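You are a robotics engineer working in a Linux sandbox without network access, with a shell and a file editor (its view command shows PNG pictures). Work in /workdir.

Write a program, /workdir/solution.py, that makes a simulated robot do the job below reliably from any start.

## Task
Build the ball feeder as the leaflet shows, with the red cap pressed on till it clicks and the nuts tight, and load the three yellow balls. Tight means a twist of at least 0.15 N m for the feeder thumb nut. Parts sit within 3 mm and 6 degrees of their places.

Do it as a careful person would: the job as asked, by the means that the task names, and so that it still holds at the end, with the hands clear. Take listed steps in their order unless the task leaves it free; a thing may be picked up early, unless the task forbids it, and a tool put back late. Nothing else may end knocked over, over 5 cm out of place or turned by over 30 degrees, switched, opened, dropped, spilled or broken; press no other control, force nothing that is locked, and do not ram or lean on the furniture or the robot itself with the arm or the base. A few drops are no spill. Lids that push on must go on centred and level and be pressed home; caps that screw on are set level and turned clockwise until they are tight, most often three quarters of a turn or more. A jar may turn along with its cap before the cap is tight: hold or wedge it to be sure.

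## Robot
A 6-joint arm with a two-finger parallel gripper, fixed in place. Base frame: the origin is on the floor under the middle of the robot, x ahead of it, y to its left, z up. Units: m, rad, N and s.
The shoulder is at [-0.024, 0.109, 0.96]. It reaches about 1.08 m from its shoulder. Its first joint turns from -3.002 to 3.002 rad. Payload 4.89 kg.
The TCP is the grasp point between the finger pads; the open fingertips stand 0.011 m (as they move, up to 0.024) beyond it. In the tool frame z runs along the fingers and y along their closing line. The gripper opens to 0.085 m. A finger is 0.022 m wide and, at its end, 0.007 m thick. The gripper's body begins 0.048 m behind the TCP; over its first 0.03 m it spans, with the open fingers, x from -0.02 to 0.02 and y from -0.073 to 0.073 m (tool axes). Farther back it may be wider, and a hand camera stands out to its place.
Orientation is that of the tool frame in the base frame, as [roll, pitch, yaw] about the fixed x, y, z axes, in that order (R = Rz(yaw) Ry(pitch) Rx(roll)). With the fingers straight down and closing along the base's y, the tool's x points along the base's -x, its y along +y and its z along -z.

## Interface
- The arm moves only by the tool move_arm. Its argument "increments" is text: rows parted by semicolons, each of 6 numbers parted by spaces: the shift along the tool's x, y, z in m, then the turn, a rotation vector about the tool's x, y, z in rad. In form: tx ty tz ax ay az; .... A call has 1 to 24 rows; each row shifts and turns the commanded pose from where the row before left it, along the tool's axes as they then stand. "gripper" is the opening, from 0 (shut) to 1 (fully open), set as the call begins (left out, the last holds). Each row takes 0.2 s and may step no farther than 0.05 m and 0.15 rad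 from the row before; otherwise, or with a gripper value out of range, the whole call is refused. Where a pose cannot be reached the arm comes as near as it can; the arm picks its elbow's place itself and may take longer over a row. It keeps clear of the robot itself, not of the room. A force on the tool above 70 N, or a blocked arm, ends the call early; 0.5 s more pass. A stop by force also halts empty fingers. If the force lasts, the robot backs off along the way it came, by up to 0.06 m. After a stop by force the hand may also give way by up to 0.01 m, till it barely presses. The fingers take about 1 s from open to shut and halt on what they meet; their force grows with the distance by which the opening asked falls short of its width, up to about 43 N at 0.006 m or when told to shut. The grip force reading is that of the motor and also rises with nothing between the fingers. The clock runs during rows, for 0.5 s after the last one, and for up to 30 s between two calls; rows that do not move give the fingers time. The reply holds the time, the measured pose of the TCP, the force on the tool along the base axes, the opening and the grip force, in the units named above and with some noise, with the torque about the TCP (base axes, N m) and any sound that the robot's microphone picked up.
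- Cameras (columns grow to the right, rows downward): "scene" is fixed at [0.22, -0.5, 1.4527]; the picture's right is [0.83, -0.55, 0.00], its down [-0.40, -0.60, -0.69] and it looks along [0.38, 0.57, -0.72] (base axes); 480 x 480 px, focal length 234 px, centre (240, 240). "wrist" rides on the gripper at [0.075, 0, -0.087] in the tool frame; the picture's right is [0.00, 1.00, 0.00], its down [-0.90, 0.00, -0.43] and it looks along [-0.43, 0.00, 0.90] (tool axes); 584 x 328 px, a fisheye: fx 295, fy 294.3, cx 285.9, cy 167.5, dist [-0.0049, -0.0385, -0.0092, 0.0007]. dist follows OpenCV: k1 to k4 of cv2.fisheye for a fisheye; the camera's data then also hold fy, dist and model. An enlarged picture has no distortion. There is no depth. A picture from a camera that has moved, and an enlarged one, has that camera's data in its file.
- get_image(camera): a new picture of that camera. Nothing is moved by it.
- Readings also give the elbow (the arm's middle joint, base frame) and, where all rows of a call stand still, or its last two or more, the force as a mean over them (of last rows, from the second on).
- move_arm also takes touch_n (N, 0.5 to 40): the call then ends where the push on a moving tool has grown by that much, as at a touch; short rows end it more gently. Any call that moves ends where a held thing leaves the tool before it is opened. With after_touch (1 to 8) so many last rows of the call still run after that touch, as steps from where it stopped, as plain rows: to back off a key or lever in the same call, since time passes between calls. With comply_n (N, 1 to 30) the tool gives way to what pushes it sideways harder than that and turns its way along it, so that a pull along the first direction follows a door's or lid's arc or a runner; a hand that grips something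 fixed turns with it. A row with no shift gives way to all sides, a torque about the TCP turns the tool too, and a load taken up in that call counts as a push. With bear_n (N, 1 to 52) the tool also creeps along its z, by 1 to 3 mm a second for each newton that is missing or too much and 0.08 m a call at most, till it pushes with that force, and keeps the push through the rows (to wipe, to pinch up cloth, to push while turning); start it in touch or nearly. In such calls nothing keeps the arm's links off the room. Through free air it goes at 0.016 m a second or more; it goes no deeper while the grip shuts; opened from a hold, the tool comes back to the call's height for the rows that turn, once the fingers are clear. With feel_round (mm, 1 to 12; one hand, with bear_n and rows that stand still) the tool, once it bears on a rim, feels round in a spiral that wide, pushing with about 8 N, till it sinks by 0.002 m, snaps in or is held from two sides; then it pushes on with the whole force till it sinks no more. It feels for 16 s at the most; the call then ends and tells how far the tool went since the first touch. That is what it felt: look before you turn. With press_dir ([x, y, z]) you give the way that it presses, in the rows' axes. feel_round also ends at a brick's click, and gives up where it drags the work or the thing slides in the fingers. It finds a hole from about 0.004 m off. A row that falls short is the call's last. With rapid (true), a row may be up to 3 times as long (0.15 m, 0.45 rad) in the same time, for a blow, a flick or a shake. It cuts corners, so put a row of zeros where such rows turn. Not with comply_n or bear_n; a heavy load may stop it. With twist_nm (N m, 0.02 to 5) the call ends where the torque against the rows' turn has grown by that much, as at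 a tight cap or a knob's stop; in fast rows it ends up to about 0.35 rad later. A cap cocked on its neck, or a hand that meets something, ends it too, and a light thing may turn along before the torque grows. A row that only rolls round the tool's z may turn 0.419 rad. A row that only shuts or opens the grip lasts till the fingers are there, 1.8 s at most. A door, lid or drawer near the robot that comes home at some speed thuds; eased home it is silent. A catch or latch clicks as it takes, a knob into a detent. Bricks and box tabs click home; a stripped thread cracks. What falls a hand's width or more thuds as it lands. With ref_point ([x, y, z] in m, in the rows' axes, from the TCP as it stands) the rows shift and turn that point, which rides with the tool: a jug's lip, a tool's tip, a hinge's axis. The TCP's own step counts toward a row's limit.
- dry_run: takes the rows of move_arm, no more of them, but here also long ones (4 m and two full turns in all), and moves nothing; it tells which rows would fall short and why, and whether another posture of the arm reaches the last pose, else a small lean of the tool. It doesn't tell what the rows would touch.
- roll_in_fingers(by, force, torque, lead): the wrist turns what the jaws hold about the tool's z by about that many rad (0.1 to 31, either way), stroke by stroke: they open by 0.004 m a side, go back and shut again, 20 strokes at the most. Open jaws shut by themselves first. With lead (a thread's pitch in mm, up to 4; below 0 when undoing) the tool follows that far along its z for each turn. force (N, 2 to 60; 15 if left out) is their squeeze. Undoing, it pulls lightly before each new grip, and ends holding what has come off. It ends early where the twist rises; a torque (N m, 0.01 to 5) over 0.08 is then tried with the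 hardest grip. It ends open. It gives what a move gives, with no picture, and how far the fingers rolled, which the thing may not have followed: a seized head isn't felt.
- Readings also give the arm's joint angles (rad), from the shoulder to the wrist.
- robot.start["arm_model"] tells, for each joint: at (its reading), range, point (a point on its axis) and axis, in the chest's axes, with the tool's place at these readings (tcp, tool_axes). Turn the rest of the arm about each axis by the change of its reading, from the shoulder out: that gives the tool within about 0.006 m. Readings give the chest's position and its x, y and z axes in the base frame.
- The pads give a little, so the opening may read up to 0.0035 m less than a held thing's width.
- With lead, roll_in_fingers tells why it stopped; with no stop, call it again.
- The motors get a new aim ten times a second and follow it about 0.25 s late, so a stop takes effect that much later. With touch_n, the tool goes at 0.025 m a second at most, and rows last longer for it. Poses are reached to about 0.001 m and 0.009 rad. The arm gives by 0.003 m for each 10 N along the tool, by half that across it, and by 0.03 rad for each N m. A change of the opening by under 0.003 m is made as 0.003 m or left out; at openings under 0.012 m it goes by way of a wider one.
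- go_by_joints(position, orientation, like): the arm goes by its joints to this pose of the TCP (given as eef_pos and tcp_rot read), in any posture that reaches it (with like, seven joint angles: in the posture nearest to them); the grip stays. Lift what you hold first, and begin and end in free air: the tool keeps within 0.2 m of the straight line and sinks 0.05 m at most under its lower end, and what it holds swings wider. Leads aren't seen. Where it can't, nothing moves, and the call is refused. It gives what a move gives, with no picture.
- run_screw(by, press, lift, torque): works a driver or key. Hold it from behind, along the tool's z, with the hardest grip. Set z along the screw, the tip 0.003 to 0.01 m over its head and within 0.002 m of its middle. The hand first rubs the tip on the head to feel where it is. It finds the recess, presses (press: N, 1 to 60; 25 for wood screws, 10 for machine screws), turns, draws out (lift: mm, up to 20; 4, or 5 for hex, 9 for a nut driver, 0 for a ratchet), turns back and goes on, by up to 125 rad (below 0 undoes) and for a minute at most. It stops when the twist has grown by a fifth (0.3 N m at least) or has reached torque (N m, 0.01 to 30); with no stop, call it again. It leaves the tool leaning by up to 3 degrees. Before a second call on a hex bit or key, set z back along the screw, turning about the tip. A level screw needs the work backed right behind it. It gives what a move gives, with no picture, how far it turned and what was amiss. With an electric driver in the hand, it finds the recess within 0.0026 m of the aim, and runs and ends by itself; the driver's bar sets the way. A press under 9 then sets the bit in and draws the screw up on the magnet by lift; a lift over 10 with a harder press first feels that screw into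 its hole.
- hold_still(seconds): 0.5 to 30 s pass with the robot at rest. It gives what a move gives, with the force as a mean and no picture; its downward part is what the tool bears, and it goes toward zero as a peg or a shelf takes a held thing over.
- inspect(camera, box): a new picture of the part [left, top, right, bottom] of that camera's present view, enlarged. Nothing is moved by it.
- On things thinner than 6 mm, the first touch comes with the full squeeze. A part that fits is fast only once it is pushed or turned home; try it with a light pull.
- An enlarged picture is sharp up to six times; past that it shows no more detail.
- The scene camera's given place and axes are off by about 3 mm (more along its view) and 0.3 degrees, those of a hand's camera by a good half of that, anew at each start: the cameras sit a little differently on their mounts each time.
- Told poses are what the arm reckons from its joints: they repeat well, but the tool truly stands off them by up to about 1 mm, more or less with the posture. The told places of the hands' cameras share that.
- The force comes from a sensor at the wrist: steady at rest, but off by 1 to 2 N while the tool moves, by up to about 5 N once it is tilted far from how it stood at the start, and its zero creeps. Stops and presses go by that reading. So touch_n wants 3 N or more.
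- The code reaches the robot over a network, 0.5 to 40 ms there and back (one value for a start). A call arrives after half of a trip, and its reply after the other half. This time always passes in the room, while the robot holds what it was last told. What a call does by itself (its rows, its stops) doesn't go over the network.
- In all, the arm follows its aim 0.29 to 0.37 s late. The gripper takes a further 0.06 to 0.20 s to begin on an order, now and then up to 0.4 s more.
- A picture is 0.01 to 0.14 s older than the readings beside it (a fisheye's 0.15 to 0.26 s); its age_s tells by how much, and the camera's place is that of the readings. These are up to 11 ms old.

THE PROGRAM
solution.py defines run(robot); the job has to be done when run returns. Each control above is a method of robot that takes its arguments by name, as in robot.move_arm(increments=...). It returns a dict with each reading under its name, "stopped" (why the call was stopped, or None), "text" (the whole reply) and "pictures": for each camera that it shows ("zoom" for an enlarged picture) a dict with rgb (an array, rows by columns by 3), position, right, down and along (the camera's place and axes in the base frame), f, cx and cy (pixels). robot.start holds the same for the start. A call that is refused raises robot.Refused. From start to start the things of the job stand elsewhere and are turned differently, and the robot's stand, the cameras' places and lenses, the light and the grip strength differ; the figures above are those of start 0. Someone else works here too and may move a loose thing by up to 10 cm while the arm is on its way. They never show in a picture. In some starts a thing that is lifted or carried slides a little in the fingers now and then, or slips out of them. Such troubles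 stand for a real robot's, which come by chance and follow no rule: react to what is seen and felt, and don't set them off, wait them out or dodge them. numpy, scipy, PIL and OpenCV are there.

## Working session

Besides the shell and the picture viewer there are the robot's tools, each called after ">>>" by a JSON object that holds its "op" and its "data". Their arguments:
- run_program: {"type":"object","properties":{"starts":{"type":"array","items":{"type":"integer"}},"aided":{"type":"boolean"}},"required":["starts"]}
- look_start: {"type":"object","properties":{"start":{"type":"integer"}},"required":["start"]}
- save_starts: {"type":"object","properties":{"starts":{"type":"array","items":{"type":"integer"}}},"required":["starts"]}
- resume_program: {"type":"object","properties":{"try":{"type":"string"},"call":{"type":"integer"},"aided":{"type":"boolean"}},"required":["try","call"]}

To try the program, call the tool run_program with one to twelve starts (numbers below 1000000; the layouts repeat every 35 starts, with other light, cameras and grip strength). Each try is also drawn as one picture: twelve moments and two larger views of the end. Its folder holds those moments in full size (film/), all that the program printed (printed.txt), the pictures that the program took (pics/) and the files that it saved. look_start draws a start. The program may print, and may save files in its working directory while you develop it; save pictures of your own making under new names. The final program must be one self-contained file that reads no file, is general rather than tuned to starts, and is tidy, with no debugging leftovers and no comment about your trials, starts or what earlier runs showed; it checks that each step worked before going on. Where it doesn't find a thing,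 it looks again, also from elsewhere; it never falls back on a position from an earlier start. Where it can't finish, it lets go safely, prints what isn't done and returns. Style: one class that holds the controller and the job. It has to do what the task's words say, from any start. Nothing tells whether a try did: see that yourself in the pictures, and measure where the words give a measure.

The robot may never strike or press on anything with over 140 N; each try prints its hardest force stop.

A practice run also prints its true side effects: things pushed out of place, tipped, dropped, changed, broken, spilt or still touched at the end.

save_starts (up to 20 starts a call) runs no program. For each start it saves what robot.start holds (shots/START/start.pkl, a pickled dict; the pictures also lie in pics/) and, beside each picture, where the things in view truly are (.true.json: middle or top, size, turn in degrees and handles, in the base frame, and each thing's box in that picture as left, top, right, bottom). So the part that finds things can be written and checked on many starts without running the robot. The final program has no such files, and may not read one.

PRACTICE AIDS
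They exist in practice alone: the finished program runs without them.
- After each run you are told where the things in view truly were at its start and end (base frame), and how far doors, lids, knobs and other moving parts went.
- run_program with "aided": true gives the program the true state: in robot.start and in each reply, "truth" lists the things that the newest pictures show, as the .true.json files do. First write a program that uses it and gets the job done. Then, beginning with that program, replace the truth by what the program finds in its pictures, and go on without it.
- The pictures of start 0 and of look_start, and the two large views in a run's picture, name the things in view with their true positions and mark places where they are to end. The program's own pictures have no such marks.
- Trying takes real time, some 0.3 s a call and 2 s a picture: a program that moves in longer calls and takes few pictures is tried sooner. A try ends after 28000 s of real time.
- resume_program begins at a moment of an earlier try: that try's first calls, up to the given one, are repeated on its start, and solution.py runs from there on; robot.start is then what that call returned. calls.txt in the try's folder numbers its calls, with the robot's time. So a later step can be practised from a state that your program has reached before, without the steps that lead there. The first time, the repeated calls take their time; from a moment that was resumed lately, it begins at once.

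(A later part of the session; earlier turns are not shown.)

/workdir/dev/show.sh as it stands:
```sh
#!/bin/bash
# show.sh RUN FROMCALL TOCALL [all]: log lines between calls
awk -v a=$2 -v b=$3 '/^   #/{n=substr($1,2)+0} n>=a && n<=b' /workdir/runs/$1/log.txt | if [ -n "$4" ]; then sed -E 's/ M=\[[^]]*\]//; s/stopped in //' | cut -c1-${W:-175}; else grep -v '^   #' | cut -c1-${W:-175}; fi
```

```bash
cd /workdir; cat src/d_world.py; cat dev/debug.py
```

```text
    # ------------------------------------------------------------------ looking around

    def held_thing(self):
        return self.held and Record(part=self.held.part, pose=self.tool @ self.held.pose)

    def picture(self, points, margin=1.15):
        """An enlarged picture of the hand camera that frames these points."""
        lens = self.lens
        local = apply(inverse(self.tool @ self.eye), points)
        angle = np.arctan2(norm(local[:, :2], axis=1), local[:, 2])
        bent = angle * (1 + sum(k * angle ** (2 * n + 2) for n, k in enumerate(lens['dist'])))
        pixels = unit(local[:, :2]) * bent[:, None] * lens['f'] + [lens['cx'], lens['cy']]
        size = np.array(lens['rgb'].shape[1::-1], float)
        low, high = np.clip([pixels.min(0), pixels.max(0)], 0, size)
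        half = float(np.clip((high - low).max() / 2 * margin, 55, size[1] / 2))
        centre = np.clip((low + high) / 2, half, size - half)
        reply = self.robot.inspect(camera='wrist', box=[round(float(v), 1) for v in (*centre - half, *centre + half)])
        zoom = reply['pictures']['zoom']
        return self.view_of(zoom, min(1.0, norm(local.mean(0)) / zoom['f'] / (0.2 * MM)))

    def picture_of(self, *things):
        return self.picture(np.vstack([apply(t.pose, t.part.cloud) for t in things]), 1.25)

    def aim(self, point, distance, slant=0.0, swing=0.0, subject=None, inward=0.22):
        """Takes the open hand to where its camera sees the point from this distance; tells whether it could.

        The line of sight runs inward toward the fingers and is slanted to the side by the slant; the hand
        is turned from its heading by the swing. Places are preferred from which nothing hides the subject.
        """
        points = self.obstacles()
        others = [t for t in self.built + self.loose if subject and t is not subject and norm(self.middle(t) - point) < 0.2]
        heading = self.coordinates(self.tool)[5] + swing
        sight = np.array([-math.sin(inward), 0.0, math.cos(inward)])
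        outward = np.cross(unit((point - self.shoulder) * [1, 1, 0]), UP)
        options = [(abs(yaw) * 0.3 + lean * 2 + more * 12, yaw, lean, more, side)
                   for yaw in np.arange(-6, 7) * 0.5 for lean in (0, 0.12, 0.25, 0.4, 0.6)
                   for more in (0, 0.05, 0.1, 0.18) for side in ((1, -1) if slant else (0,))]
        best = Record(cost=math.inf)
        for cost, yaw, lean, more, side in sorted(options):
            attitude = turn(*outward * lean) @ turn(z=heading + yaw) @ turn(x=side * slant) @ DOWN
            pose = placed(attitude, point - attitude[:3, :3] @ (sight * (distance + more) + self.eye[:3, 3]))
            if cost < best.cost and self.reachable(pose) and self.gap(pose, 0.085, points) > 0.025:
                for other in others:
                    cost += 5 * self.hides(other.part, other.pose, apply(subject.pose, subject.part.cloud[::3]),
                                           (pose @ self.eye)[:3, 3]).mean()
                best = min(best, Record(cost=cost, pose=pose), key=lambda option: option.cost)
        if best.cost < math.inf:
            self.travel(best.pose, 0.085)
        return best.cost < math.inf

    def survey(self, point, distance, **how):
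        """A view of the bench around the point, as wide as it gets clear of the fingers."""
        self.aim(point, distance, **how)
        band = [(-math.sin(a), 0.0, math.cos(a)) for a in (-0.11, 0.52)]
        return self.picture(apply(self.tool, self.eye[:3, 3] + np.array(band)), 1.0)

    def scan(self, point, distance=0.4):
        """Looks at the bench around the point and brings the map of it up to date."""
        view = self.survey(np.r_[point[:2], self.bench + 0.02], distance)
        wanted = {step.name for step in STEPS[len(self.built) - 1:]} | {'ball ring'}
        found = self.spot(view, sorted(wanted))
        self.loose = [t for t in self.loose if self.visible(view, apply(t.pose, t.part.cloud), self.built).mean() < 0.9]
        for thing in found:
            twins = [t for t in self.loose if t.part is thing.part
                     and norm(self.middle(t) - self.middle(thing)) < max(0.014, t.part.radius)]
            if not twins or thing.shown > 0.8:
                self.loose = [t for t in self.loose if not any(t is twin for twin in twins)] + [thing]
        self.map_clutter(view)
        self.map_boards(view)
        return view

    def map_clutter(self, view):
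        """Notes what the view shows besides wood and known parts: paper stands tall, pegs and the rest are low."""
        scale = self.coarse_scale(view)
        foreign, paper, light = (self.coarse(layer, scale) for layer in (view.foreign, view.colours['paper'], view.light))
        sure = self.built + [t for t in self.loose if t.score > 2.75]
        known = cv2.dilate(self.cover(view, sure, scale, light.shape), np.ones((7, 7), np.uint8)) > 0
        rest = ndimage.binary_opening((foreign > 0.5) & ~known, np.ones((4, 4)))
        blobs, count = ndimage.label(rest)
        tall = np.r_[False, ndimage.sum(paper, blobs, range(1, count + 1)) > 500][blobs]
        feet = np.c_[self.clutter[:, :2], np.full(len(self.clutter), self.bench)]
        kept = [self.clutter[~self.in_frame(view, feet, 8)]]
        for mask, height, every in ((tall, 0.24, 5), (rest & ~tall, 0.03, 3)):
            for contour in cv2.findContours(mask.astype(np.uint8), cv2.RETR_EXTERNAL, cv2.CHAIN_APPROX_NONE)[0]:
                kept.append(self.on_plane(view, contour[::every, 0] / scale, self.bench) * [1, 1, 0] + height * UP)
        ring = np.hypot(*np.mgrid[-5:6, -5:6]).round() == 5
        glint = cv2.blur(light, (2, 2)) - ndimage.percentile_filter(light, 85, footprint=ring)
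        pegs = np.argwhere((glint > 0.17) & (glint == ndimage.maximum_filter(glint, 7)) & ~known & ~rest)[:, ::-1]
        for top in self.on_plane(view, pegs / scale, self.bench + 0.022):
            kept.append(top * [1, 1, 0] + MM * np.array([(3, 0, 23), (-3, 0, 23), (0, 3, 23), (0, -3, 23)]))
        self.clutter = np.vstack(kept)

    def map_boards(self, view):
        """Notes a strip of board behind each straight edge between light wood and dark."""
        scale = self.coarse_scale(view)
        light = self.coarse(view.light, scale)
        wood = ndimage.binary_erosion(self.coarse(view.foreign, scale) < 0.5)
        edges = cv2.Canny(np.uint8(np.clip(170 + 100 * light, 0, 255)), 25, 45) * wood
        lines = cv2.HoughLinesP(edges, 1, math.pi / 360, 20, minLineLength=25, maxLineGap=30)
        self.boards = []
        for ends in [] if lines is None else lines.reshape(-1, 2, 2):
            along = np.linspace(*ends, int(norm(ends[1] - ends[0])))
            across = unit(ends[1] - ends[0])[::-1] * [1, -1]
            sides = along + np.array([-9, -3, 3, 9])[:, None, None] * across
            tones = self.sample(light, sides)
            rise = np.where(self.sample(np.float32(wood), sides).min(0) > 0.5, tones[2:] - tones[:2], np.nan)
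            rise = np.where(rise[0] * rise[1] > 0, np.minimum(*abs(rise)) * np.sign(rise[0]), 0 * rise[0])
            sign = np.sign(np.nansum(rise))
            good = np.flatnonzero(ndimage.binary_opening(sign * rise > 0.17, np.ones(3)))
            if len(good) > max(15, 0.5 * np.isfinite(rise).sum()):
                pixels = np.array([along[good[0]], along[good[-1]], along[good[0]] - sign * 9 * across])
                first, last, inner = self.on_plane(view, (pixels + 0.5) / scale - 0.5, self.bench + BOARD)[:, :2]
                inward = unit(last - first)[::-1] * [1, -1]
                self.boards.append((first, np.array([last - first, 0.05 * inward * np.sign(inward @ (inner - first))])))

    def ground(self, points):
        """The height of the bench, the base plate or, where it was scanned last, a board under each point."""
        heights = np.full(len(points), self.bench)
        for corner, sides in self.boards:
            local = (points[:, :2] - corner) @ unit(sides).T
            heights[((local > -1.5 * MM) & (local < norm(sides, axis=1) + 1.5 * MM)).all(1)] = self.bench + BOARD
        heights[(abs(apply(inverse(self.built[0].pose), points)[:, :2]) < (0.097, 0.09)).all(1)] = self.bench + 0.012
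        return heights

    def find_base(self):
        """Finds the base, with all that is built on it, and where the camera sits on its mount."""
        built = self.built or [Record(part=self.parts['base'], pose=np.eye(4))]
        stations = [self.middle(built[0])] * bool(self.built)
        stations += [np.r_[self.shoulder[:2] + r * np.array([math.cos(a), math.sin(a)]), self.bench]
                     for r in (0.62, 0.8, 0.45) for a in (0.25, -0.15, 0.65, -0.55, 1.05)]
        for _ in range(len(stations)):
            view = self.survey(stations.pop(0), 0.6)
            scale = self.coarse_scale(view)
            paint = self.coarse(view.colours['grey'], scale)
            best = Record(score=1.1, group=None)
            for guess in self.guesses(view, built[0].part, paint, scale):
                group = [Record(part=t.part, pose=guess.pose @ inverse(built[0].pose) @ t.pose) for t in built]
                score = guess.merit + self.fit(group, [view], [0.01, 0.01, 0.01, 0.005, 0.005, 0.1], (12, 9, 6, 4, 2.5, 2))
                best = max(best, Record(score=score, group=group), key=lambda option: option.score)
            if best.group:
                self.built = best.group
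                if self.measure_base():
                    return
        raise RuntimeError('the base is nowhere to be seen')

    def measure_base(self):
        """Fits the base and the camera's mount to views from several sides; tells whether they fit."""
        views = []
        for slant, swing in ((0, 0), (0.5, 0), (0, 2.1), (0.5, 0), (0, 2.1)):
            self.aim(self.middle(self.built[0]) + 0.03 * UP, 0.36, slant, swing)
            views.append(self.picture(apply(self.built[0].pose, self.built[0].part.cloud), 1.05))
            share = self.fit(self.built, views, [0.01, 0.01, 0.01, 0.005, 0.005, 0.05], (20, 12, 7, 4, 2.5, 2),
                             calibrate=len(views) > 1)
            if share < 0.4:
                return False
        self.bench = self.built[0].pose[2, 3]
        return True

    def search(self, name):
        """Scans the bench, from the base outward, until a part of this name turns up."""
        self.strays.add(name)
        for distance in (0.55, 0.42):
            for x, y in ((0, -0.28), (0, 0.28), (0, 0), (0.17, -0.28), (-0.17, -0.28), (0.17, 0.28), (-0.17, 0.28),
                         (-0.17, 0), (0.17, 0), (0, -0.55), (0, 0.55), (0.17, -0.55), (0.17, 0.55)):
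                self.scan(self.middle(self.built[0]) + [x, y, 0], distance)
                if any(t.part.name == name and not self.doubted(t) for t in self.loose):
                    return
            self.doubts = []
        if not any(t.part.name == name for t in self.loose):
            raise RuntimeError(f'no {name} is to be seen')

    def doubted(self, thing):
        return sum(name == thing.part.name and norm(place - self.middle(thing)) < 0.015 for name, place in self.doubts)

    def find(self, name, near=None):
        """Looks at the likeliest loose part of this name afresh, from two sides, and returns it."""
        def likeliest():
            options = [t for t in self.loose if t.part.name == name]
            if near is not None:
                return min(options, key=lambda t: norm(self.middle(t) - near), default=None)
            return max(options, default=None,
                       key=lambda t: t.score - self.doubted(t) + 0.3 * (tilt_of(t.pose) < 0.3))

        for _ in range(6):
            thing = likeliest()
            if thing is None or self.doubted(thing) > 1:
                self.search(name)
                thing = likeliest()
            place = self.middle(thing)
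            first = self.scan(place)
            thing = min((t for t in self.loose if t.part.name == name and t.view is first),
                        key=lambda t: norm(self.middle(t) - place) + 0.2 * self.doubted(t), default=None)
            if thing is None or not self.aim(self.middle(thing), 0.27, slant=0.5, subject=thing):
                self.doubts.append((name, place))
                continue
            second = self.picture(self.middle(thing) + thing.part.size / 2 * np.vstack([np.eye(3), -np.eye(3)]), 1.4)
            if self.triangulate(thing, (first, second)):
                thing.score = max(thing.score, 3.0)
                mask = self.cover(first, [thing], self.coarse_scale(first), thing.mask.shape)
                self.loose = [t for t in self.loose if t is thing or t.view is not first or mask[t.mask > 0].mean() < 0.5]
                self.map_clutter(first)
                return thing
            self.doubts.append((name, self.middle(thing)))
        raise RuntimeError(f'no {name} could be made out')

    def outlined(self, thing, views):
        """The few poses of a spotted part, at any slant, at which its silhouette best matches both views."""
        part, middle, play = thing.part, self.middle(thing), 12
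        if part.folds:
            attitudes = [turn(*tilt * np.array([math.cos(a), math.sin(a)])) @ rival for rival in thing.rivals
                         for tilt in (0, 0.3) for a in np.arange(0, 6 if tilt else 1) * math.tau / 6]
        else:
            tilts = np.radians(range(0, 1 if 'ball' in part.name else 91 if part.reversible else 181, 15))
            attitudes = [turn(z=a) @ turn(y=tilt) for tilt in tilts
                         for a in np.linspace(0, math.tau, 1 + round(27 * math.sin(tilt)), endpoint=False)]
        scales = [self.coarse_scale(view) for view in views]
        colour = 'black' if part.inlays else part.colour
        paints = [self.coarse(view.colours[colour], scale) for view, scale in zip(views, scales)]
        options = []
        for attitude in attitudes:
            trial = Record(part=part, pose=placed(attitude, middle) @ shift(*-part.centre), merit=0.0)
            planes, eyes = [], [self.camera(view)[:3, 3] for view in views]
            for view, scale, paint, eye in zip(views, scales, paints, eyes):
                kernel, corner = self.stencil(view, trial, scale, part.inlays)
                window = cv2.warpAffine(paint, np.c_[np.eye(2), play - corner], np.add(kernel.shape[::-1], 2 * play))
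                _, merit, _, at = cv2.minMaxLoc(cv2.matchTemplate(window, kernel, cv2.TM_CCORR))
                ray = unit(self.on_plane(view, self.project(view, middle) + (np.array(at) - play) / scale, middle[2]) - eye)
                planes.append(np.eye(3) - np.outer(ray, ray))
                trial.merit += merit
            point = np.linalg.solve(sum(planes), sum(plane @ eye for plane, eye in zip(planes, eyes)))
            trial.merit -= 60 * norm(planes[0] @ (point - eyes[0]))
            trial.pose = shift(*point - middle) @ trial.pose
            options.append(trial)
        chosen = []
        for trial in sorted(options, key=lambda option: -option.merit):
            changes = [inverse(pose) @ trial.pose for pose in chosen]
            if len(chosen) < 10 and all((norm(turn_of(c)) if part.folds else tilt_of(c)) > 0.28 for c in changes):
                chosen.append(trial.pose)
        return chosen

    def triangulate(self, thing, views):
        """Settles a spotted part's stance and pose from two views; tells whether it is what it seemed."""
        part = thing.part
        sights = [unit(self.middle(thing) - self.camera(view)[:3, 3]) for view in views]
        poses = self.outlined(thing, views)
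        depths = np.arange(-0.03, 0.016, 0.001)
        for rival in thing.rivals:
            clouds = apply(rival, part.cloud) + depths[:, None, None] * sights[0]
            match = self.sample(views[1].colours[part.colour], self.project(views[1], clouds)).mean(1)
            poses.append(shift(*np.average(depths, weights=np.maximum(match - match.max() + 0.03, 0)) * sights[0]) @ rival)
        options = []
        for pose in poses:
            free = Record(part=part, pose=pose, score=0.0)
            self.fit([free], views, [0.004] * 3 + [0.25] * 3, (14, 9, 6, 4, 2.5, 2), behind=self.built)
            options.append(free)
            for rest in (0, math.pi / 2, math.pi):
                if abs(tilt_of(free.pose) - rest) < 0.12:
                    options.append(Record(part=part, pose=self.levelled(free, rest), score=0.2 if part.size < 0.03 else 0.05))
                    spin = 0.2 if rest == math.pi / 2 and part.folds else 1e-4
                    self.fit(options[-1:], views, [0.004] * 3 + [spin, spin, 0.2], (4, 2.5, 2), behind=self.built)
        for option in options:
            option.foot = apply(option.pose, part.skin)[:, 2].min() - part.pitch / 2 - self.bench
            option.score += (np.mean([self.likeness(view, option, self.built) for view in views])
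                             + 0.04 * (tilt_of(option.pose) < 0.4) - 100 * max(0.0, -option.foot - 0.002))
        best = max(options, key=lambda option: option.score)
        thing.pose, thing.likeness = best.pose, best.score
        for level in (0.0, BOARD):
            if abs(best.foot - level) < 0.003 and abs(math.sin(2 * tilt_of(best.pose))) < 0.01:
                thing.pose = shift(*sum(sights) * (level - best.foot) / sum(sights)[2]) @ best.pose
        blend = np.mean([self.blends_in(view, thing) for view in views])
        return best.score - 3 * max(0.0, blend - 0.12) > 1.9

    def levelled(self, thing, tilt):
        """The thing's pose, turned about its middle to exactly this tilt."""
        hinge = unit(np.cross(UP, thing.pose[:3, 2]))
        attitude = turn(*hinge * (tilt - tilt_of(thing.pose))) @ thing.pose
        return placed(attitude, self.middle(thing)) @ shift(*-thing.part.centre)


# ---- development only
import os, sys, time, pickle, traceback
np.set_printoptions(precision=2, suppress=True, linewidth=200)
OPT = eval(open('/workdir/dev/opt.py').read())
_log = open('log.txt', 'w')
def L(*a): print(*a, file=_log, flush=True)
def P(T): return '%s %s' % (T[:3, 3] * 1000, np.degrees(turn_of(T)))
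STD = ('t', 'eef_pos', 'tcp_rot', 'force', 'mean force', 'ft_torque', 'opening', 'gripper_force', 'joint angles', 'elbow', 'chest position', 'chest axes', 'stopped', 'text', "joints allow a turn about the tool's z of", 'pictures', 'truth')
class Spy:
    def __init__(s, r): s._r = r; s.start = r.start; s.Refused = r.Refused; s.n = 0; s.truth = None
    def __getattr__(s, name):
        f = getattr(s._r, name)
        def g(**k):
            rep = f(**k); s.n += 1
            if 'truth' in rep and rep['truth']: s.truth = rep['truth']
            if 'eef_pos' in rep:
                o = {a: round(b, 2) if isinstance(b, float) else b for a, b in k.items() if a != 'increments'}
                extra = str({a: b for a, b in rep.items() if a not in STD and not a.startswith('stop')} or '')
                L('   #%d t%.0f %s %s n=%d p=%s F=%s M=%s w=%.1f g=%.0f %s %s' % (s.n, rep['t'], name[:4], o or '', k.get('increments', '').count(';') + 1, np.array(rep['eef_pos']) * 1000, rep['force'], rep['ft_torque'], rep['opening'] * 1000, rep['gripper_force'], (rep['stopped'] or '')[:(40 if 'touch_n' in k else 300)], extra))
            return rep
        return g
def overlay(J, v, things, behind=(), text=True):
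    im = v.rgb.copy()
    for t in things:
        m = J.match_edges(v, [t], 2, [o for o in list(behind) if o is not t])
        if m is None: continue
        for (u, w), ok in zip(J.project(v, m.points), m.weight * (abs(m.offset) < 1.3)):
            cv2.circle(im, (int(u * 16), int(w * 16)), 11, (0, 255, 0) if ok > .5 else (255, 0, 255), -1, cv2.LINE_AA, 4)
        if text and hasattr(t, 'score'):
            u, w = J.project(v, J.middle(t)); cv2.putText(im, '%s %.2f' % (t.part.name[:6], t.score), (int(u) - 40, int(w) - 14), 0, .4, (255, 255, 255), 1, cv2.LINE_AA)
    return im
def save(J, v, tag, im):
    im = cv2.resize(im, (584, 584))
    cv2.putText(im, '%d %s' % (v.n, tag), (5, 18), 0, .6, (255, 255, 0), 2, cv2.LINE_AA); cv2.imwrite('d%03d_%s.jpg' % (v.n, tag.replace(' ', '_')), im[..., ::-1])
def wrap(name):
    def deco(fn):
        old = getattr(FeederJob, name)
        setattr(FeederJob, name, lambda self, *a, **k: fn(self, old, *a, **k))
    return deco
def plain(x):
    if isinstance(x, Record): return {k: (v.name if k == 'part' else plain(v)) for k, v in vars(x).items() if k not in ('view', 'rivals', 'mask')}
    if isinstance(x, list): return [plain(v) for v in x]
    return x
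def rich(J, x):
    if isinstance(x, dict): return Record(**{k: (J.parts[v] if k == 'part' else rich(J, v)) for k, v in x.items()}, view=None)
    if isinstance(x, list): return [rich(J, v) for v in x]
    return x
KEYS = ('mount', 'bench', 'wood', 'built', 'loose', 'clutter', 'held', 'eye', 'order', 'visited', 'boards')
def state(J): return {k: plain(getattr(J, k)) for k in KEYS}
@wrap('view_of')
def _(J, old, pic, shrink=1.0):
    v = old(J, pic, shrink); v.rgb = J.coarse(pic['rgb'], shrink); v.n = J.robot.n; J.lastview = v
    pickle.dump({**state(J), 'tool': J.tool, 'opening': J.opening, 'shrink': shrink, 'pic': {k: b for k, b in pic.items() if k != 'rgb'}, 'png': cv2.imencode('.png', pic['rgb'])[1]}, open('v%03d.pkl' % v.n, 'wb'))
    return v
@wrap('fit')
def _(J, old, things, views, *a, **k):
    before = things[0].pose; r = old(J, things, views, *a, **k); who = sys._getframe(2).f_code.co_name
    if who in ('confirm', 'check_base', 'measure_base', 'seated'):
        L('  fit', who, things[0].part.name, 'view', views[-1].n, 'share %.2f' % r, 'like %.2f' % J.likeness(views[-1], things[0], k.get('behind', ())) if len(things) == 1 else '', 'moved', (things[0].pose - before)[:3, 3] * 1000, np.degrees(turn_of(things[0].pose @ inverse(before))), ('mount ' + P(J.mount)) if k.get('calibrate') else '')
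        save(J, views[-1], who + ' ' + things[0].part.name, overlay(J, views[-1], things, list(things) + list(k.get('behind', ())), False))
    return r
@wrap('scan')
def _(J, old, *a, **k):
    t0 = time.process_time(); v = old(J, *a, **k); T = [t for t in J.loose if t.view is v]
    L('  scan', v.n, '%.1fs' % (time.process_time() - t0), ', '.join('%s %.2f' % (t.part.name, t.score) for t in T)); im = overlay(J, v, T)
    for c, (u, w) in zip(J.clutter, J.project(v, np.c_[J.clutter[:, :2], np.full(len(J.clutter), J.bench)])):
        if abs(u) < 900 and abs(w) < 900: cv2.circle(im, (int(u), int(w)), 2, (255, 0, 0) if c[2] > .1 else (0, 255, 255), -1)
    save(J, v, 'scan', im); return v
@wrap('triangulate')
def _(J, old, t, vs):
    a, b = vs; t0 = time.process_time(); r = old(J, t, vs); L('  tri', t.part.name, r, 'view', b.n, 'mid', J.middle(t) * 1000, 'foot %.1f' % (1000 * (apply(t.pose, t.part.skin)[:, 2].min() - J.bench)), 'tilt %.1f' % math.degrees(tilt_of(t.pose)), 'like %.2f' % t.likeness, 'views %d %d' % (a.n, b.n), '%.1fs' % (time.process_time() - t0))
    save(J, b, 'tri ' + t.part.name, overlay(J, b, [t], text=False)); return r
@wrap('look_in_hand')
def _(J, old, *a, **k):
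    b = J.held.pose; t0 = time.process_time(); r = old(J, *a, **k); t = J.held_thing(); v = J.lastview; c = t.part.centre
    L('  inhand', t.part.name, 'view', v.n, 'like %.2f' % J.likeness(v, t), 'moved', (apply(J.held.pose, c) - apply(b, c)) * 1000, np.degrees(turn_of(J.held.pose @ inverse(b))), r, '%.1fs' % (time.process_time() - t0))
    save(J, v, 'hand ' + t.part.name, overlay(J, v, [t], text=False)); return r
@wrap('align')
def _(J, old, goal, point, *a):
    n = J.robot.n; old(J, goal, point, *a); L('  align', J.robot.n - n, 'calls, miss', (apply(goal, point) - apply(J.tool, point)) * 1000, turn_of(goal @ inverse(J.tool)) * 1000)
@wrap('takes')
def _(J, old, t, *a, **k):
    t0 = time.process_time(); r = old(J, t, *a, **k); L('  takes', t.part.name, k, len(r), '%.1fs' % (time.process_time() - t0)); return r
@wrap('plan')
def _(J, old, t, *a, **k):
    t0 = time.process_time(); r = old(J, t, *a, **k)
    if r: L('  plan', t.part.name, '%.1fs' % (time.process_time() - t0), 'cost %.2f width %.0f play %.0f firm %.2f low %.1f take %s put %s to tilt %.0f' % (r.cost, r.grip.width * 1000, r.grip.play * 1000, J.firmness(r.grip, r.grip.pose @ r.grip.tool), 1000 * (J.lowest(r.grip.pose @ r.grip.tool, r.grip.width) - J.bench), np.degrees(J.coordinates(r.grip.pose @ r.grip.tool)[3:]), np.degrees(J.coordinates(r.target @ r.grip.tool)[3:]), np.degrees(tilt_of(r.target))))
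    return r
@wrap('fit_part')
def _(J, old, step):
    k = len(J.built) - 1
    if k >= OPT.get('stop', 99): raise KeyboardInterrupt
    L('STEP', k, step.name, 'after call', J.robot.n, 'wall %.0f' % (time.time() - T0)); pickle.dump(state(J), open('state_%d.pkl' % J.robot.n, 'wb'))
    try: return old(J, step)
    except RuntimeError as e: L('MISHAP', e); raise
@wrap('free_spot')
def _(J, old, *a):
    r = old(J, *a); L('  spot', r * 1000); v = J.lastview; im = v.rgb.copy(); cv2.circle(im, tuple(int(c) for c in J.project(v, r)), 20, (0, 255, 0), 2); save(J, v, 'spot', im); return r
@wrap('lower')
def _(J, old, *a, **k):
    r = old(J, *a, **k); L('  lower left %.1f' % (r * 1000)); return r
@wrap('recover')
def _(J, old):
    try: return old(J)
    except RuntimeError as e: L('MISHAP in recover', e); raise
T0 = time.time()
def run(robot):
    spy = Spy(robot)
    if OPT.get('resume'):
        here = robot.start; spy.start = pickle.load(open('/workdir/shots/%s/start.pkl' % OPT['resume'].split('start')[-1].split('/')[0], 'rb'))
    J = FeederJob(spy)
    if OPT.get('resume'): J.note(here if 'eef_pos' in here else robot.hold_still(seconds=0.5))
    try:
        if OPT.get('resume'):
            for k, v in pickle.load(open(OPT['resume'], 'rb')).items():
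                if k in KEYS: setattr(J, k, rich(J, v))
            J.robot.n = OPT.get('call') or int(OPT['resume'].split('_')[-1][:-4])
            if norm((J.order - J.tool)[:3, 3]) > .004: J.order = J.tool
            if OPT.get('script'): exec(open(OPT['script']).read(), {**globals(), 'J': J, 'robot': J.robot})
            else: J.build()
        else: J.run()
    except KeyboardInterrupt: pickle.dump(state(J), open('state_%d.pkl' % J.robot.n, 'wb'))
    except Exception: L(traceback.format_exc()); print(traceback.format_exc()[-700:])
    L('END calls', J.robot.n, 'wall %.0f' % (time.time() - T0))
```

```bash
cd /workdir; dev/show.sh runs/024_start29 62 84 | cut -c1-420
```

```text
awk: fatal: cannot open file `/workdir/runs/runs/024_start29/log.txt' for reading: No such file or directory
```

```bash
cd /workdir; dev/show.sh 024_start29 55 110 | cut -c1-460
```

```text
  scan 56 0.9s motor 3.55
  tri motor True view 58 mid [894.48 626.37 788.29] foot 8.3 tilt 0.0 like 2.71 views 56 58 0.5s
  takes motor {} 2 0.0s
  scan 61 2.0s motor 3.55, nut 3.17, ball ring 2.78, collar 2.76, collar 2.76, motor 2.66
  scan 64 1.6s cap 3.93, long spacer 3.84, long spacer 3.79, nut 3.79, ball 3.77, collar 3.75, short spacer 3.74, long spacer 3.73, short spacer 3.70, short spacer 3.68, nut 3
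  spot [659.8  188.43 740.29]
  scan 66 1.0s motor 3.54, tube 2.54
  tri motor True view 68 mid [894.7  626.27 788.29] foot 8.3 tilt 0.0 like 2.71 views 66 68 0.5s
  takes motor {'snug': True} 2 0.1s
  plan motor 0.0s cost 4.90 width 8 play 10 firm 1.00 low 51.9 take [ 51.98 -17.98  70.92] put [ 14.24 -53.13  15.  ] to tilt 0
  fit confirm motor view 71 share 0.65 like 2.25 moved [-0.64  0.02 -0.  ] [ 0.01 -0.02  0.36] 
  align 4 calls, miss [ -1.19  -1.27 -11.82] [-3.88 19.94 -4.55]
  inhand motor view 81 like 2.16 moved [-0.35  2.73 -0.16] [-0.75 -0.05 -0.8 ] True 0.1s
  inhand motor view 84 like 2.24 moved [0.38 0.72 0.24] [ 0.38 -0.12  0.  ] True 0.1s
  align 1 calls, miss [-0.36 -0.2  -0.17] [2.51 2.52 2.09]
  lower left 0.5
  scan 93 0.3s motor 3.69
  tri motor True view 95 mid [660.27 187.49 780.29] foot 0.3 tilt 0.0 like 2.63 views 93 95 0.5s
  takes motor {} 38 0.1s
  plan motor 0.0s cost 0.14 width 8 play 10 firm 1.00 low 62.0 take [ 0.   -0.   13.98] put [ 0.    0.01 -3.21] to tilt 0
  fit confirm motor view 98 share 0.65 like 2.47 moved [-0.35 -0.21  0.  ] [-0.01  0.    0.09] 
  align 0 calls, miss [-0.23  0.44 -0.16] [0.82 2.32 0.93]
  inhand motor view 103 like 2.23 moved [0.02 0.37 0.1 ] [ 0.06  0.04 -0.17] True 0.1s
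  inhand motor view 105 like 2.30 moved [ 0.1  -0.01  0.19] [0.01 0.07 0.09] True 0.1s
  fit check_base base view 106 share 0.86  moved [-1.94 -1.55 -0.15] [ 0.   -0.    1.54] 
```

```bash
cd /workdir; cat src/c_vision.py
```

```text
    # ------------------------------------------------------------------ models of the parts

    @staticmethod
    def model(name, colour, folds, reversible, pieces):
        """Works out a part's voxels, surface points, edges and rounded sides."""
        angles = np.arange(128) * math.tau / 128
        normals = np.c_[np.cos(angles), np.sin(angles)]
        edges, sides, corners = [], [], []

        def line(path, spacing):
            steps = np.diff(path, axis=0)
            lengths = np.r_[0, np.cumsum(norm(steps, axis=1))]
            count = int(np.clip(lengths[-1] / spacing, 3, 90))
            at = (np.arange(count) + 0.5) / count * lengths[-1]
            points = np.stack([np.interp(at, lengths, column) for column in path.T], 1)
            return np.c_[points, unit(steps[np.searchsorted(lengths, at) - 1])]

        for piece in pieces:
            reach = normals @ piece.outline[:, :2].T + piece.outline[:, 2]
            piece.reach = reach.max(1)
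            outer = piece.outline[reach.argmax(1)]
            piece.rims = [np.c_[outer[:, :2] + normals * (outer[:, 2:] + by), np.full(128, z)][:, piece.axes]
                          for z, by in piece.levels]
            corners += piece.rims
        corners = np.vstack(corners)
        low, high = corners.min(0), corners.max(0)
        size = (high - low).max()
        spacing = math.sqrt(size / 0.03) * 1.5 * MM
        for piece in pieces if name != 'ball' else []:
            edges += [line(np.vstack([rim, rim[:1]]), spacing) for rim in piece.rims]
            for first, second in zip(piece.rims, piece.rims[1:]):
                if len(piece.outline) > 1 and not piece.outline[:, 2].any():
                    hull = (normals @ piece.outline[:, :2].T).argmax(0)
                    edges += [line(np.array([first[k], second[k]]), spacing) for k in hull
                              if norm(first[k] - second[k]) > 6 * MM]
                elif piece.role == 'solid' and norm(first[0] - second[0]) > 3 * MM:
                    sides.append((first, second, np.cross(np.roll(first, 1, 0) - np.roll(first, -1, 0), second - first)))

        pitch = max(0.5 * MM, size / 160)
        origin = low - 2.5 * pitch
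        ticks = [origin[k] + pitch * np.arange(int((high[k] - low[k]) / pitch) + 7) for k in range(3)]
        voxels = np.zeros([len(t) for t in ticks], bool)
        for piece in sorted(pieces, key=lambda piece: piece.role == 'hole'):
            if piece.role in ('solid', 'hole'):
                order = np.argsort(piece.axes)
                u, v, w = (ticks[k] for k in order)
                outside = (u[:, None, None] * normals[:, 0] + v[:, None] * normals[:, 1] - piece.reach).max(2)
                inside = outside[..., None] < np.interp(w, *piece.levels.T, left=-1, right=-1)
                voxels.transpose(order)[inside] = piece.role == 'solid'
        core = ndimage.binary_erosion(voxels)
        skin = origin + pitch * np.argwhere(voxels & ~core)

        def thinned(cell):
            return skin[np.unique((skin // cell).astype(int) @ [1, 1000, 1000000], return_index=True)[1]]

        return Record(name=name, colour=colour, folds=folds, reversible=reversible, height=high[2],
                      centre=np.array([0, 0, min(high[2], 0.08) / 2 if name != 'base' else 0.012]),
                      radius=norm(corners[:, :2], axis=1).max(), size=size, spacing=spacing,
                      proof=1.45 if colour == 'clear' else 1.65,
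                      edges=np.vstack(edges) if edges else np.zeros((0, 6)), sides=sides,
                      inlays=[piece.rims[0] for piece in pieces if piece.role == 'inlay'],
                      core=core, origin=origin, pitch=pitch, skin=thinned(2 * MM), cloud=thinned(5 * MM))

    @staticmethod
    def contours(part, eye):
        """Points and directions of a part's edges and of its outline as seen from the eye, in its own frame."""
        found = [part.edges]
        if part.name == 'ball':
            sight = eye - part.centre
            shrink = (part.radius / norm(sight)) ** 2
            across = unit(np.cross(sight, [1.0, 0.3, 0.0]))
            angles = np.arange(64)[:, None] * math.tau / 64
            spokes = np.cos(angles) * across + np.sin(angles) * np.cross(unit(sight), across)
            found.append(np.c_[part.centre + shrink * sight + part.radius * math.sqrt(1 - shrink) * spokes,
                               np.cross(unit(sight), spokes)])
        for first, second, normals in part.sides:
            facing = ((eye - first) * normals).sum(1) > 0
            for k in np.flatnonzero(facing != np.roll(facing, 1)):
                span = second[k] - first[k]
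                count = max(2, int(norm(span) / part.spacing))
                points = first[k] + (np.arange(count)[:, None] + 0.5) / count * span
                found.append(np.c_[points, np.tile(unit(span), (count, 1))])
        return np.vstack(found)

    @staticmethod
    def hides(part, pose, points, eye):
        """Which of the points the part at this pose hides from the eye."""
        back = inverse(pose)
        points = apply(back, points)
        rays = unit(apply(back, eye) - points)
        ends = (part.origin + np.array([[0], [1]]) * part.pitch * (np.array(part.core.shape) - 1))[:, None]
        crossings = (ends - points) / np.where(abs(rays) < 1e-9, 1e-9, rays)
        enter = np.maximum(crossings.min(0).max(1), 1.5 * part.pitch)
        leave = crossings.max(0).min(1)
        hit = np.flatnonzero(leave > enter)
        steps = enter[hit, None] + (leave - enter)[hit, None] * np.linspace(0, 1, 70)[:-1] ** 1.5
        cells = np.rint((points[hit, None] + steps[..., None] * rays[hit, None] - part.origin) / part.pitch).astype(int)
        hidden = np.zeros(len(points), bool)
        hidden[hit] = part.core[cells[..., 0], cells[..., 1], cells[..., 2]].any(1)
        return hidden

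    # ------------------------------------------------------------------ pictures

    @staticmethod
    def camera_pose(picture):
        left, _, right = np.linalg.svd(np.stack([picture['right'], picture['down'], picture['along']], 1))
        pose = shift(*picture['position'])
        pose[:3, :3] = left @ right
        return pose

    def view_of(self, picture, shrink=1.0):
        """A pinhole picture with its camera, the hand's state and how well each pixel fits each colour."""
        rgb = cv2.resize(picture['rgb'].astype(np.float32), None, fx=shrink, fy=shrink, interpolation=cv2.INTER_AREA)
        logs = np.log(cv2.GaussianBlur(rgb, (0, 0), 1.3) + 6)
        tones = np.dstack([logs[..., 0] - logs[..., 1], logs[..., 1] - logs[..., 2], logs.mean(2)])
        if self.wood is None:
            self.wood = self.wood_tone(tones[::4, ::4].reshape(-1, 3))
        red, yellow, light = np.moveaxis(tones - self.wood, 2, 0).astype(np.float32)
        blue = ramp(yellow, -0.38, -0.55)
        neutral = ramp(red + yellow, -0.12, -0.26) * (1 - blue)
        dark = ramp(light, -0.55, -0.8)
        dull = ramp(red + yellow, -0.06, -0.18) * (1 - blue)
        warm = ramp(red, 0.15, 0.28)
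        around = cv2.resize(ndimage.median_filter((red + yellow)[6::12, 6::12], 17), red.shape[::-1])
        pale = ramp(np.clip(around, -0.02, 0.08) - red - yellow, 0.04, 0.1) * (1 - blue)
        colours = {'blue': blue, 'neutral': neutral, 'grey': neutral * (1 - dark), 'black': dull * dark,
                   'clear': pale * ramp(light, -1.1, -0.8), 'paper': neutral * ramp(light, -0.25, -0.05),
                   'yellow': ramp(yellow, 0.25, 0.45) * (1 - warm), 'orange': warm * ramp(yellow, 0.0, 0.12),
                   'red': ramp(red, 0.3, 0.5) * ramp(yellow, 0.12, 0.0)}
        brass = ramp(yellow, 0.1, 0.25) * (1 - warm) * ramp(cv2.blur(colours['black'], (25, 25)), 0.2, 0.3)
        colours['black and brass'] = cv2.morphologyEx(np.maximum(colours['black'], brass), cv2.MORPH_CLOSE, np.ones((5, 5)))
        image = cv2.GaussianBlur(16 * np.sqrt(rgb + 4), (0, 0), 0.8)
        slope = np.sqrt(sum((cv2.Sobel(image, -1, k, 1 - k) ** 2).sum(2) for k in (0, 1))) / 8
        return Record(told=self.camera_pose(picture), f=picture['f'] * shrink,
                      middle=np.array([picture['cx'], picture['cy']]) * shrink - 0.5,
                      image=image, busy=ramp(slope, 2.5, 10), colours=colours, light=light,
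                      foreign=ramp(np.hypot(red, yellow), 0.14, 0.22),
                      tool=self.tool.copy(), opening=self.opening, held=self.held_thing())

    @staticmethod
    def wood_tone(tones):
        """The tone of the bench: the commonest warm hue, as it looks where it is well lit."""
        warm = tones[tones[:, :2].sum(1) >= np.percentile(tones[:, :2].sum(1), 50)]
        hue = np.median(warm[:, :2], 0)
        for _ in range(4):
            wood = tones[norm(tones[:, :2] - hue, axis=1) < 0.1]
            hue = np.median(wood[:, :2], 0)
        return np.r_[hue, np.percentile(wood[:, 2], 85)]

    def camera(self, view):
        return view.told @ self.mount

    def project(self, view, points):
        local = apply(inverse(self.camera(view)), points)
        return local[..., :2] / np.maximum(local[..., 2:], 1e-3) * view.f + view.middle

    def on_plane(self, view, pixels, height):
        camera = self.camera(view)
        pixels = (np.asarray(pixels, float) - view.middle) / view.f
        rays = np.concatenate([pixels, np.ones_like(pixels[..., :1])], -1) @ camera[:3, :3].T
        return camera[:3, 3] + rays * (height - camera[2, 3]) / np.minimum(rays[..., 2:], -0.1)

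    def in_frame(self, view, points, margin=3):
        pixels = self.project(view, points)
        return ((pixels > margin) & (pixels < np.array(view.light.shape[::-1]) - margin)).all(-1)

    def visible(self, view, points, things):
        """Which points show in the picture and aren't behind these things, the held part or the fingers."""
        eye = self.camera(view)[:3, 3]
        seen = self.in_frame(view, points)
        for thing in things + [view.held] * (view.held is not None):
            if thing.part.colour != 'clear' or len(things) == 1 and thing is things[0]:
                seen[seen] = ~self.hides(thing.part, thing.pose, points[seen], eye)
        local, eye = (apply(inverse(view.tool), p) for p in (points, eye))
        for x in (-0.012, 0.0, 0.012):
            share = (x - local[:, :1]) / (eye[0] - local[:, :1])
            _, y, z = (local + share * (eye - local)).T
            seen &= ~((share[:, 0] > 0) & (abs(y) > view.opening / 2 - MM) & (abs(y) < view.opening / 2 + 0.03)
                      & (z < self.fingertip(view.opening) + MM))
        return seen

    @staticmethod
    def sample(image, pixels):
        pixels = pixels.astype(np.float32)
        return cv2.remap(image, pixels[..., 0], pixels[..., 1], cv2.INTER_LINEAR, borderMode=cv2.BORDER_REPLICATE)

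    # ------------------------------------------------------------------ fitting edges

    def match_edges(self, view, things, reach, behind=()):
        """The things' visible edge points, each with the picture's nearest strong edge across it."""
        eye = self.camera(view)[:3, 3]
        points, tangents = [], []
        for thing in things:
            contour = self.contours(thing.part, apply(inverse(thing.pose), eye))
            points.append(apply(thing.pose, contour[:, :3]))
            tangents.append(contour[:, 3:] @ thing.pose[:3, :3].T)
        points, tangents = np.vstack(points), np.vstack(tangents)
        seen = self.visible(view, points, list(things) + list(behind))
        if seen.sum() < 8:
            return None
        points, tangents = points[seen], tangents[seen]
        pixels = self.project(view, points)
        along = unit(self.project(view, points + 1e-4 * tangents) - pixels)
        across = along[:, ::-1] * [-1, 1]
        offsets = np.arange(-reach - 1.5, reach + 1.6, 0.5)
        probes = pixels[:, None] + offsets[:, None] * across[:, None]
        profile = sum(self.sample(view.image, probes + k * along[:, None]) for k in (-2, 0, 2)) / 3
        slope = norm(profile[:, 2:] - profile[:, :-2], axis=2)
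        backing = np.ones_like(slope)
        if len(things) == 1 and things[0].part.colour in VIVID:
            paint = view.colours[things[0].part.colour]
            backing = np.maximum(*(self.sample(paint, probes[:, 1:-1] + k * across[:, None]) for k in (-3, 3)))
            backing = 0.15 + 0.85 * ramp(backing, 0.0, 0.5)
        backing = backing[:, 1:-1]
        before, here, after = slope[:, :-2], slope[:, 1:-1], slope[:, 2:]
        offsets = offsets[2:-2]
        merit = backing * np.sqrt(here) * (here >= before) * (here >= after) * np.exp(-0.5 * (offsets / reach) ** 2)
        best = np.arange(len(points)), merit.argmax(1)
        bend = np.minimum(before[best] - 2 * here[best] + after[best], -1e-6)
        offset = offsets[best[1]] + 0.25 * np.clip((before[best] - after[best]) / bend, -2, 2)
        weight = backing[best] * ramp(here[best], 1.0, 4.0) * (merit[best] > 0)
        return Record(view=view, points=points, across=across, offset=offset, weight=weight,
                      found=pixels + offset[:, None] * across)

    def fit(self, things, views, slack, reaches=(12, 7, 4, 2.5, 2), axes=None, calibrate=False, behind=()):
        """Moves the things, as one body, onto their edges in the views; tells what share of the edges fit.

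        The slack is how far they may be off, along and about the given axes. With calibrate, the camera's
        place on its mount is fitted as well.
        """
        anchor = placed(np.eye(4) if axes is None else axes, apply(things[0].pose, things[0].part.centre))
        stiffness = np.r_[slack, [0.004] * 3, [0.005] * 3] ** -2.0
        total = np.zeros(12)
        free = slice(0, 12 if calibrate else 6)
        for reach in reaches:
            matches = [m for m in (self.match_edges(view, things, reach, behind) for view in views) if m]
            if not matches:
                return 0.0
            weights = np.concatenate([m.weight for m in matches])
            for _ in range(3):
                rows, errors = [], []
                for m in matches:
                    camera = self.camera(m.view)
                    local = apply(inverse(camera), m.points)
                    errors.append(((m.found - self.project(m.view, m.points)) * m.across).sum(1))
                    pull = np.c_[m.across, -(m.across * local[:, :2]).sum(1) / local[:, 2]] * m.view.f / local[:, 2:]
                    push = pull @ camera[:3, :3].T @ anchor[:3, :3]
                    rows.append(np.c_[push, np.cross(apply(inverse(anchor), m.points), push),
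                                      -pull, -np.cross(local, pull)])
                rows, errors = np.vstack(rows)[:, free], np.concatenate(errors)
                trust = weights / (1 + (errors / (reach / 3)) ** 2) / max(1.5, reach / 2) ** 2
                step = np.zeros(12)
                step[free] = np.linalg.solve(rows.T @ (rows * trust[:, None]) + np.diag(stiffness[free]),
                                             rows.T @ (trust * errors) - (stiffness * total)[free])
                total += step
                motion = anchor @ shift(*step[:3]) @ turn(*step[3:6]) @ inverse(anchor)
                anchor = placed(anchor, apply(motion, anchor[:3, 3]))
                self.mount = self.mount @ shift(*step[6:9]) @ turn(*step[9:])
                for thing in things:
                    thing.pose = motion @ thing.pose
                for m in matches:
                    m.points = apply(motion, m.points)
        return float(np.mean(weights * (abs(errors) < 1.3)))

    def likeness(self, view, thing, behind=()):
        """How well the view bears out the thing at its pose, from 0 to 3.

        It sums the share of the model's edges that the picture shows, the share of the picture's edges
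        within the outline that the model accounts for, and the share of the thing that has its colour.
        """
        match = self.match_edges(view, [thing], 2, behind)
        if not match:
            return 0.0
        inside, drawn = np.zeros((2, *view.busy.shape), np.uint8)
        cv2.fillConvexPoly(inside, cv2.convexHull(np.rint(match.found).astype(np.int32)), 1)
        half = 0.6 * thing.part.spacing * view.f / norm(self.middle(thing) - view.told[:3, 3])
        along = half * match.across[:, ::-1] * [-1, 1]
        cv2.polylines(drawn, np.rint(np.stack([match.found - along, match.found + along], 1)).astype(np.int32), False, 1, 4)
        return float(np.mean(match.weight * (abs(match.offset) < 1.3)) + self.painted(view, thing, behind)
                     + (view.busy * inside * drawn).sum() / ((view.busy * inside).sum() + 1))

    def painted(self, view, thing, behind=()):
        """How much of what shows of the thing has its colour, from 0 to 1."""
        body = apply(thing.pose, thing.part.cloud)
        body = body[self.visible(view, body, list(behind))]
        share = self.sample(view.colours[thing.part.colour], self.project(view, body)[None]).mean() if len(body) else 0
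        return min(1.0, share / 0.85)

    # ------------------------------------------------------------------ spotting parts

    def stances(self, part):
        """The ways in which a part may rest, as orientations with the height of its centre."""
        step = 0.35 if part.size < 0.11 else 0.14
        headings = np.arange(0, math.tau / part.folds - 0.01, step) if part.folds else [0.0]
        found = [(turn(z=a), part.centre[2]) for a in headings]
        if 'ball' not in part.name and part.size < 0.11:
            span = math.pi if part.reversible else math.tau
            found += [(turn(z=a) @ turn(y=math.pi / 2), part.radius) for a in np.arange(0, span - 0.01, math.pi / 12)]
        if not part.reversible and part.name not in ('base', 'motor'):
            found += [(turn(z=a) @ turn(y=math.pi), part.height - part.centre[2]) for a in headings]
        return found

    def silhouette(self, view, thing, scale):
        """The thing's shape in the picture at this scale, as a patch and the pixel of its corner."""
        pixels = np.rint((self.project(view, apply(thing.pose, thing.part.skin)) + 0.5) * scale - 0.5).astype(int)
        pixels = np.clip(pixels, -400, 900)
        corner = pixels.min(0) - 4
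        patch = np.zeros(pixels.max(0)[::-1] - corner[::-1] + 5, np.uint8)
        patch[pixels[:, 1] - corner[1], pixels[:, 0] - corner[0]] = 1
        return cv2.morphologyEx(patch, cv2.MORPH_CLOSE, np.ones((3, 3), np.uint8)), corner

    def stencil(self, view, thing, scale, inlays=()):
        """A kernel that rewards colour in the thing's silhouette and none round it or on these inlays, and its corner."""
        patch, corner = self.silhouette(view, thing, scale)
        eye = apply(inverse(thing.pose), self.camera(view)[:3, 3])
        for rim in inlays:
            if (eye[2] - rim[0, 2]) * (rim[0, 2] - thing.part.centre[2]) > 0:
                pixels = (self.project(view, apply(thing.pose, rim[::8])) + 0.5) * scale - 0.5 - corner
                cv2.fillConvexPoly(patch, np.int32(16 * pixels), 0, shift=4)
        fringe = cv2.dilate(patch, np.ones((7, 7), np.uint8)) - cv2.dilate(patch, np.ones((3, 3), np.uint8))
        return (patch / patch.sum() - 0.8 * fringe / fringe.sum()).astype(np.float32), corner

    @staticmethod
    def coarse(layer, scale):
        return cv2.resize(layer, None, fx=scale, fy=scale, interpolation=cv2.INTER_AREA)

    def coarse_scale(self, view):
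        """The scale at which a pixel of this view covers about 1.5 mm of the bench."""
        return min(1.0, (self.camera(view)[2, 3] - self.bench) / view.f / (1.5 * MM))

    def cover(self, view, things, scale, shape):
        """The mask of all that these things cover in the picture."""
        mask = np.zeros(shape, np.uint8)
        for thing in things:
            if self.in_frame(view, apply(thing.pose, thing.part.cloud)).any():
                patch, corner = self.silhouette(view, thing, scale)
                mask |= cv2.warpAffine(patch, np.float32([[1, 0, corner[0]], [0, 1, corner[1]]]), shape[::-1])
        return mask

    @staticmethod
    def around(mask):
        return cv2.dilate(mask, np.ones((15, 15))) > cv2.dilate(mask, np.ones((5, 5)))

    def blends_in(self, view, thing):
        """How much of the thing's surroundings, the feeder apart, has the thing's own colour."""
        scale = self.coarse_scale(view)
        paint = self.coarse(view.colours[thing.part.colour], scale)
        mask, feeder = (self.cover(view, things, scale, paint.shape) for things in ([thing], self.built))
        return (paint * (feeder == 0))[self.around(mask)].mean() if mask.any() else 1.0

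    def level(self, view, pixel):
        """The height of what a part that shows at this pixel would rest on: a floor of the feeder, or a board."""
        for thing in self.built[::-1]:
            top = thing.pose[2, 3] + 0.006
            if thing.part.size > 0.11 and norm((self.on_plane(view, pixel, top) - thing.pose[:3, 3])[:2]) < 0.075:
                return top
        return self.bench + BOARD

    def guesses(self, view, part, paint, scale):
        """Poses at which the part's silhouette matches a patch of its colour."""
        _, _, blobs, middles = cv2.connectedComponentsWithStats(
            cv2.morphologyEx((paint > 0.5).astype(np.uint8), cv2.MORPH_CLOSE, np.ones((3, 3), np.uint8)))
        pad = int(part.size / (1.5 * MM))
        padded = cv2.copyMakeBorder(paint, pad, pad, pad, pad, cv2.BORDER_CONSTANT, value=0.3)
        found = []
        for (left, top, width, depth, area), middle in zip(blobs[1:], middles[1:]):
            if area < 0.5 * (part.radius / (1.5 * MM)) ** 2:
                continue
            height = self.bench if part.name == 'base' else self.level(view, middle / scale)
            window = padded[top:top + depth + 2 * pad, left:left + width + 2 * pad]
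            for attitude, lift in self.stances(part):
                spot = self.on_plane(view, middle / scale, height + lift)
                thing = Record(part=part, pose=placed(attitude, spot) @ shift(*-part.centre))
                kernel, corner = self.stencil(view, thing, scale)
                if kernel.shape[0] >= window.shape[0] or kernel.shape[1] >= window.shape[1]:
                    continue
                merit = cv2.matchTemplate(window, kernel, cv2.TM_CCORR)
                peaks = (merit > 0.35) & (merit == cv2.dilate(merit, np.ones((9, 9), np.uint8)))
                for row, column in np.argwhere(peaks):
                    moved = np.array([column + left, row + top]) - pad - corner
                    point = self.on_plane(view, (middle + moved) / scale, height + lift)
                    found.append(Record(part=part, pose=placed(attitude, point) @ shift(*-part.centre),
                                        merit=merit[row, column]))
        chosen = []
        for thing in sorted(found, key=lambda thing: -thing.merit):
            near = [other for other in chosen if norm(self.middle(other) - self.middle(thing)) < 0.3 * part.size]
            alike = [other for other in near if abs(tilt_of(other.pose) - tilt_of(thing.pose)) < 0.1]
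            if len(alike) < 1 + (not part.reversible) + 2 * (part.folds == 1) and all(other.merit < thing.merit + 0.2 for other in near):
                chosen.append(thing)
        return chosen

    @staticmethod
    def middle(thing):
        return apply(thing.pose, thing.part.centre)

    def spot(self, view, names):
        """The loose parts of these names that the view shows, each with its rivals in other stances."""
        scale = self.coarse_scale(view)
        foreign = self.coarse(view.foreign, scale)
        feeder = np.full(foreign.shape, '', 'U20')
        for thing in self.built:
            feeder[self.cover(view, [thing], scale, foreign.shape) > 0] = thing.part.colour
        foreign *= feeder == ''
        options = []
        for part in (self.parts[name] for name in names):
            paint = self.coarse(view.colours[part.colour], scale)
            if part.colour not in VIVID:
                paint *= np.isin(feeder, ['', 'grey', 'orange'] if part.name in self.strays else [''])
            paint *= feeder != part.colour
            known = [Record(part=part, pose=t.pose, merit=0.5) for t in self.loose if t.part is part and t.score > 2.9]
            for thing in self.guesses(view, part, paint, scale) + known:
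                share = self.fit([thing], [view], [0.005, 0.005, 0.005, 0.08, 0.08, 0.15], (9, 6, 4, 2.5, 2))
                thing.shown = self.visible(view, apply(thing.pose, part.cloud), []).mean()
                if share > 0.35 and thing.shown > 0.45:
                    thing.mask = self.cover(view, [thing], scale, foreign.shape)
                    thing.score = (thing.merit + self.likeness(view, thing) + 0.05 * (tilt_of(thing.pose) < 0.4)
                                   - 1.5 * max(0.0, foreign[self.around(thing.mask)].mean() - 0.35))
                    options.append(thing)
        options.sort(key=lambda thing: -thing.score)
        found, taken = [], np.zeros(foreign.shape, bool)
        for thing in (option for option in options if option.score > 2.4):
            if taken[thing.mask > 0].mean() < 0.35:
                taken |= thing.mask > 0
                thing.view = view
                thing.rivals = [t.pose for t in options if t.part is thing.part and t.score > thing.score - 0.7
                                and norm(self.middle(t) - self.middle(thing)) < 0.4 * thing.part.size]
                found.append(thing)
        return found
```

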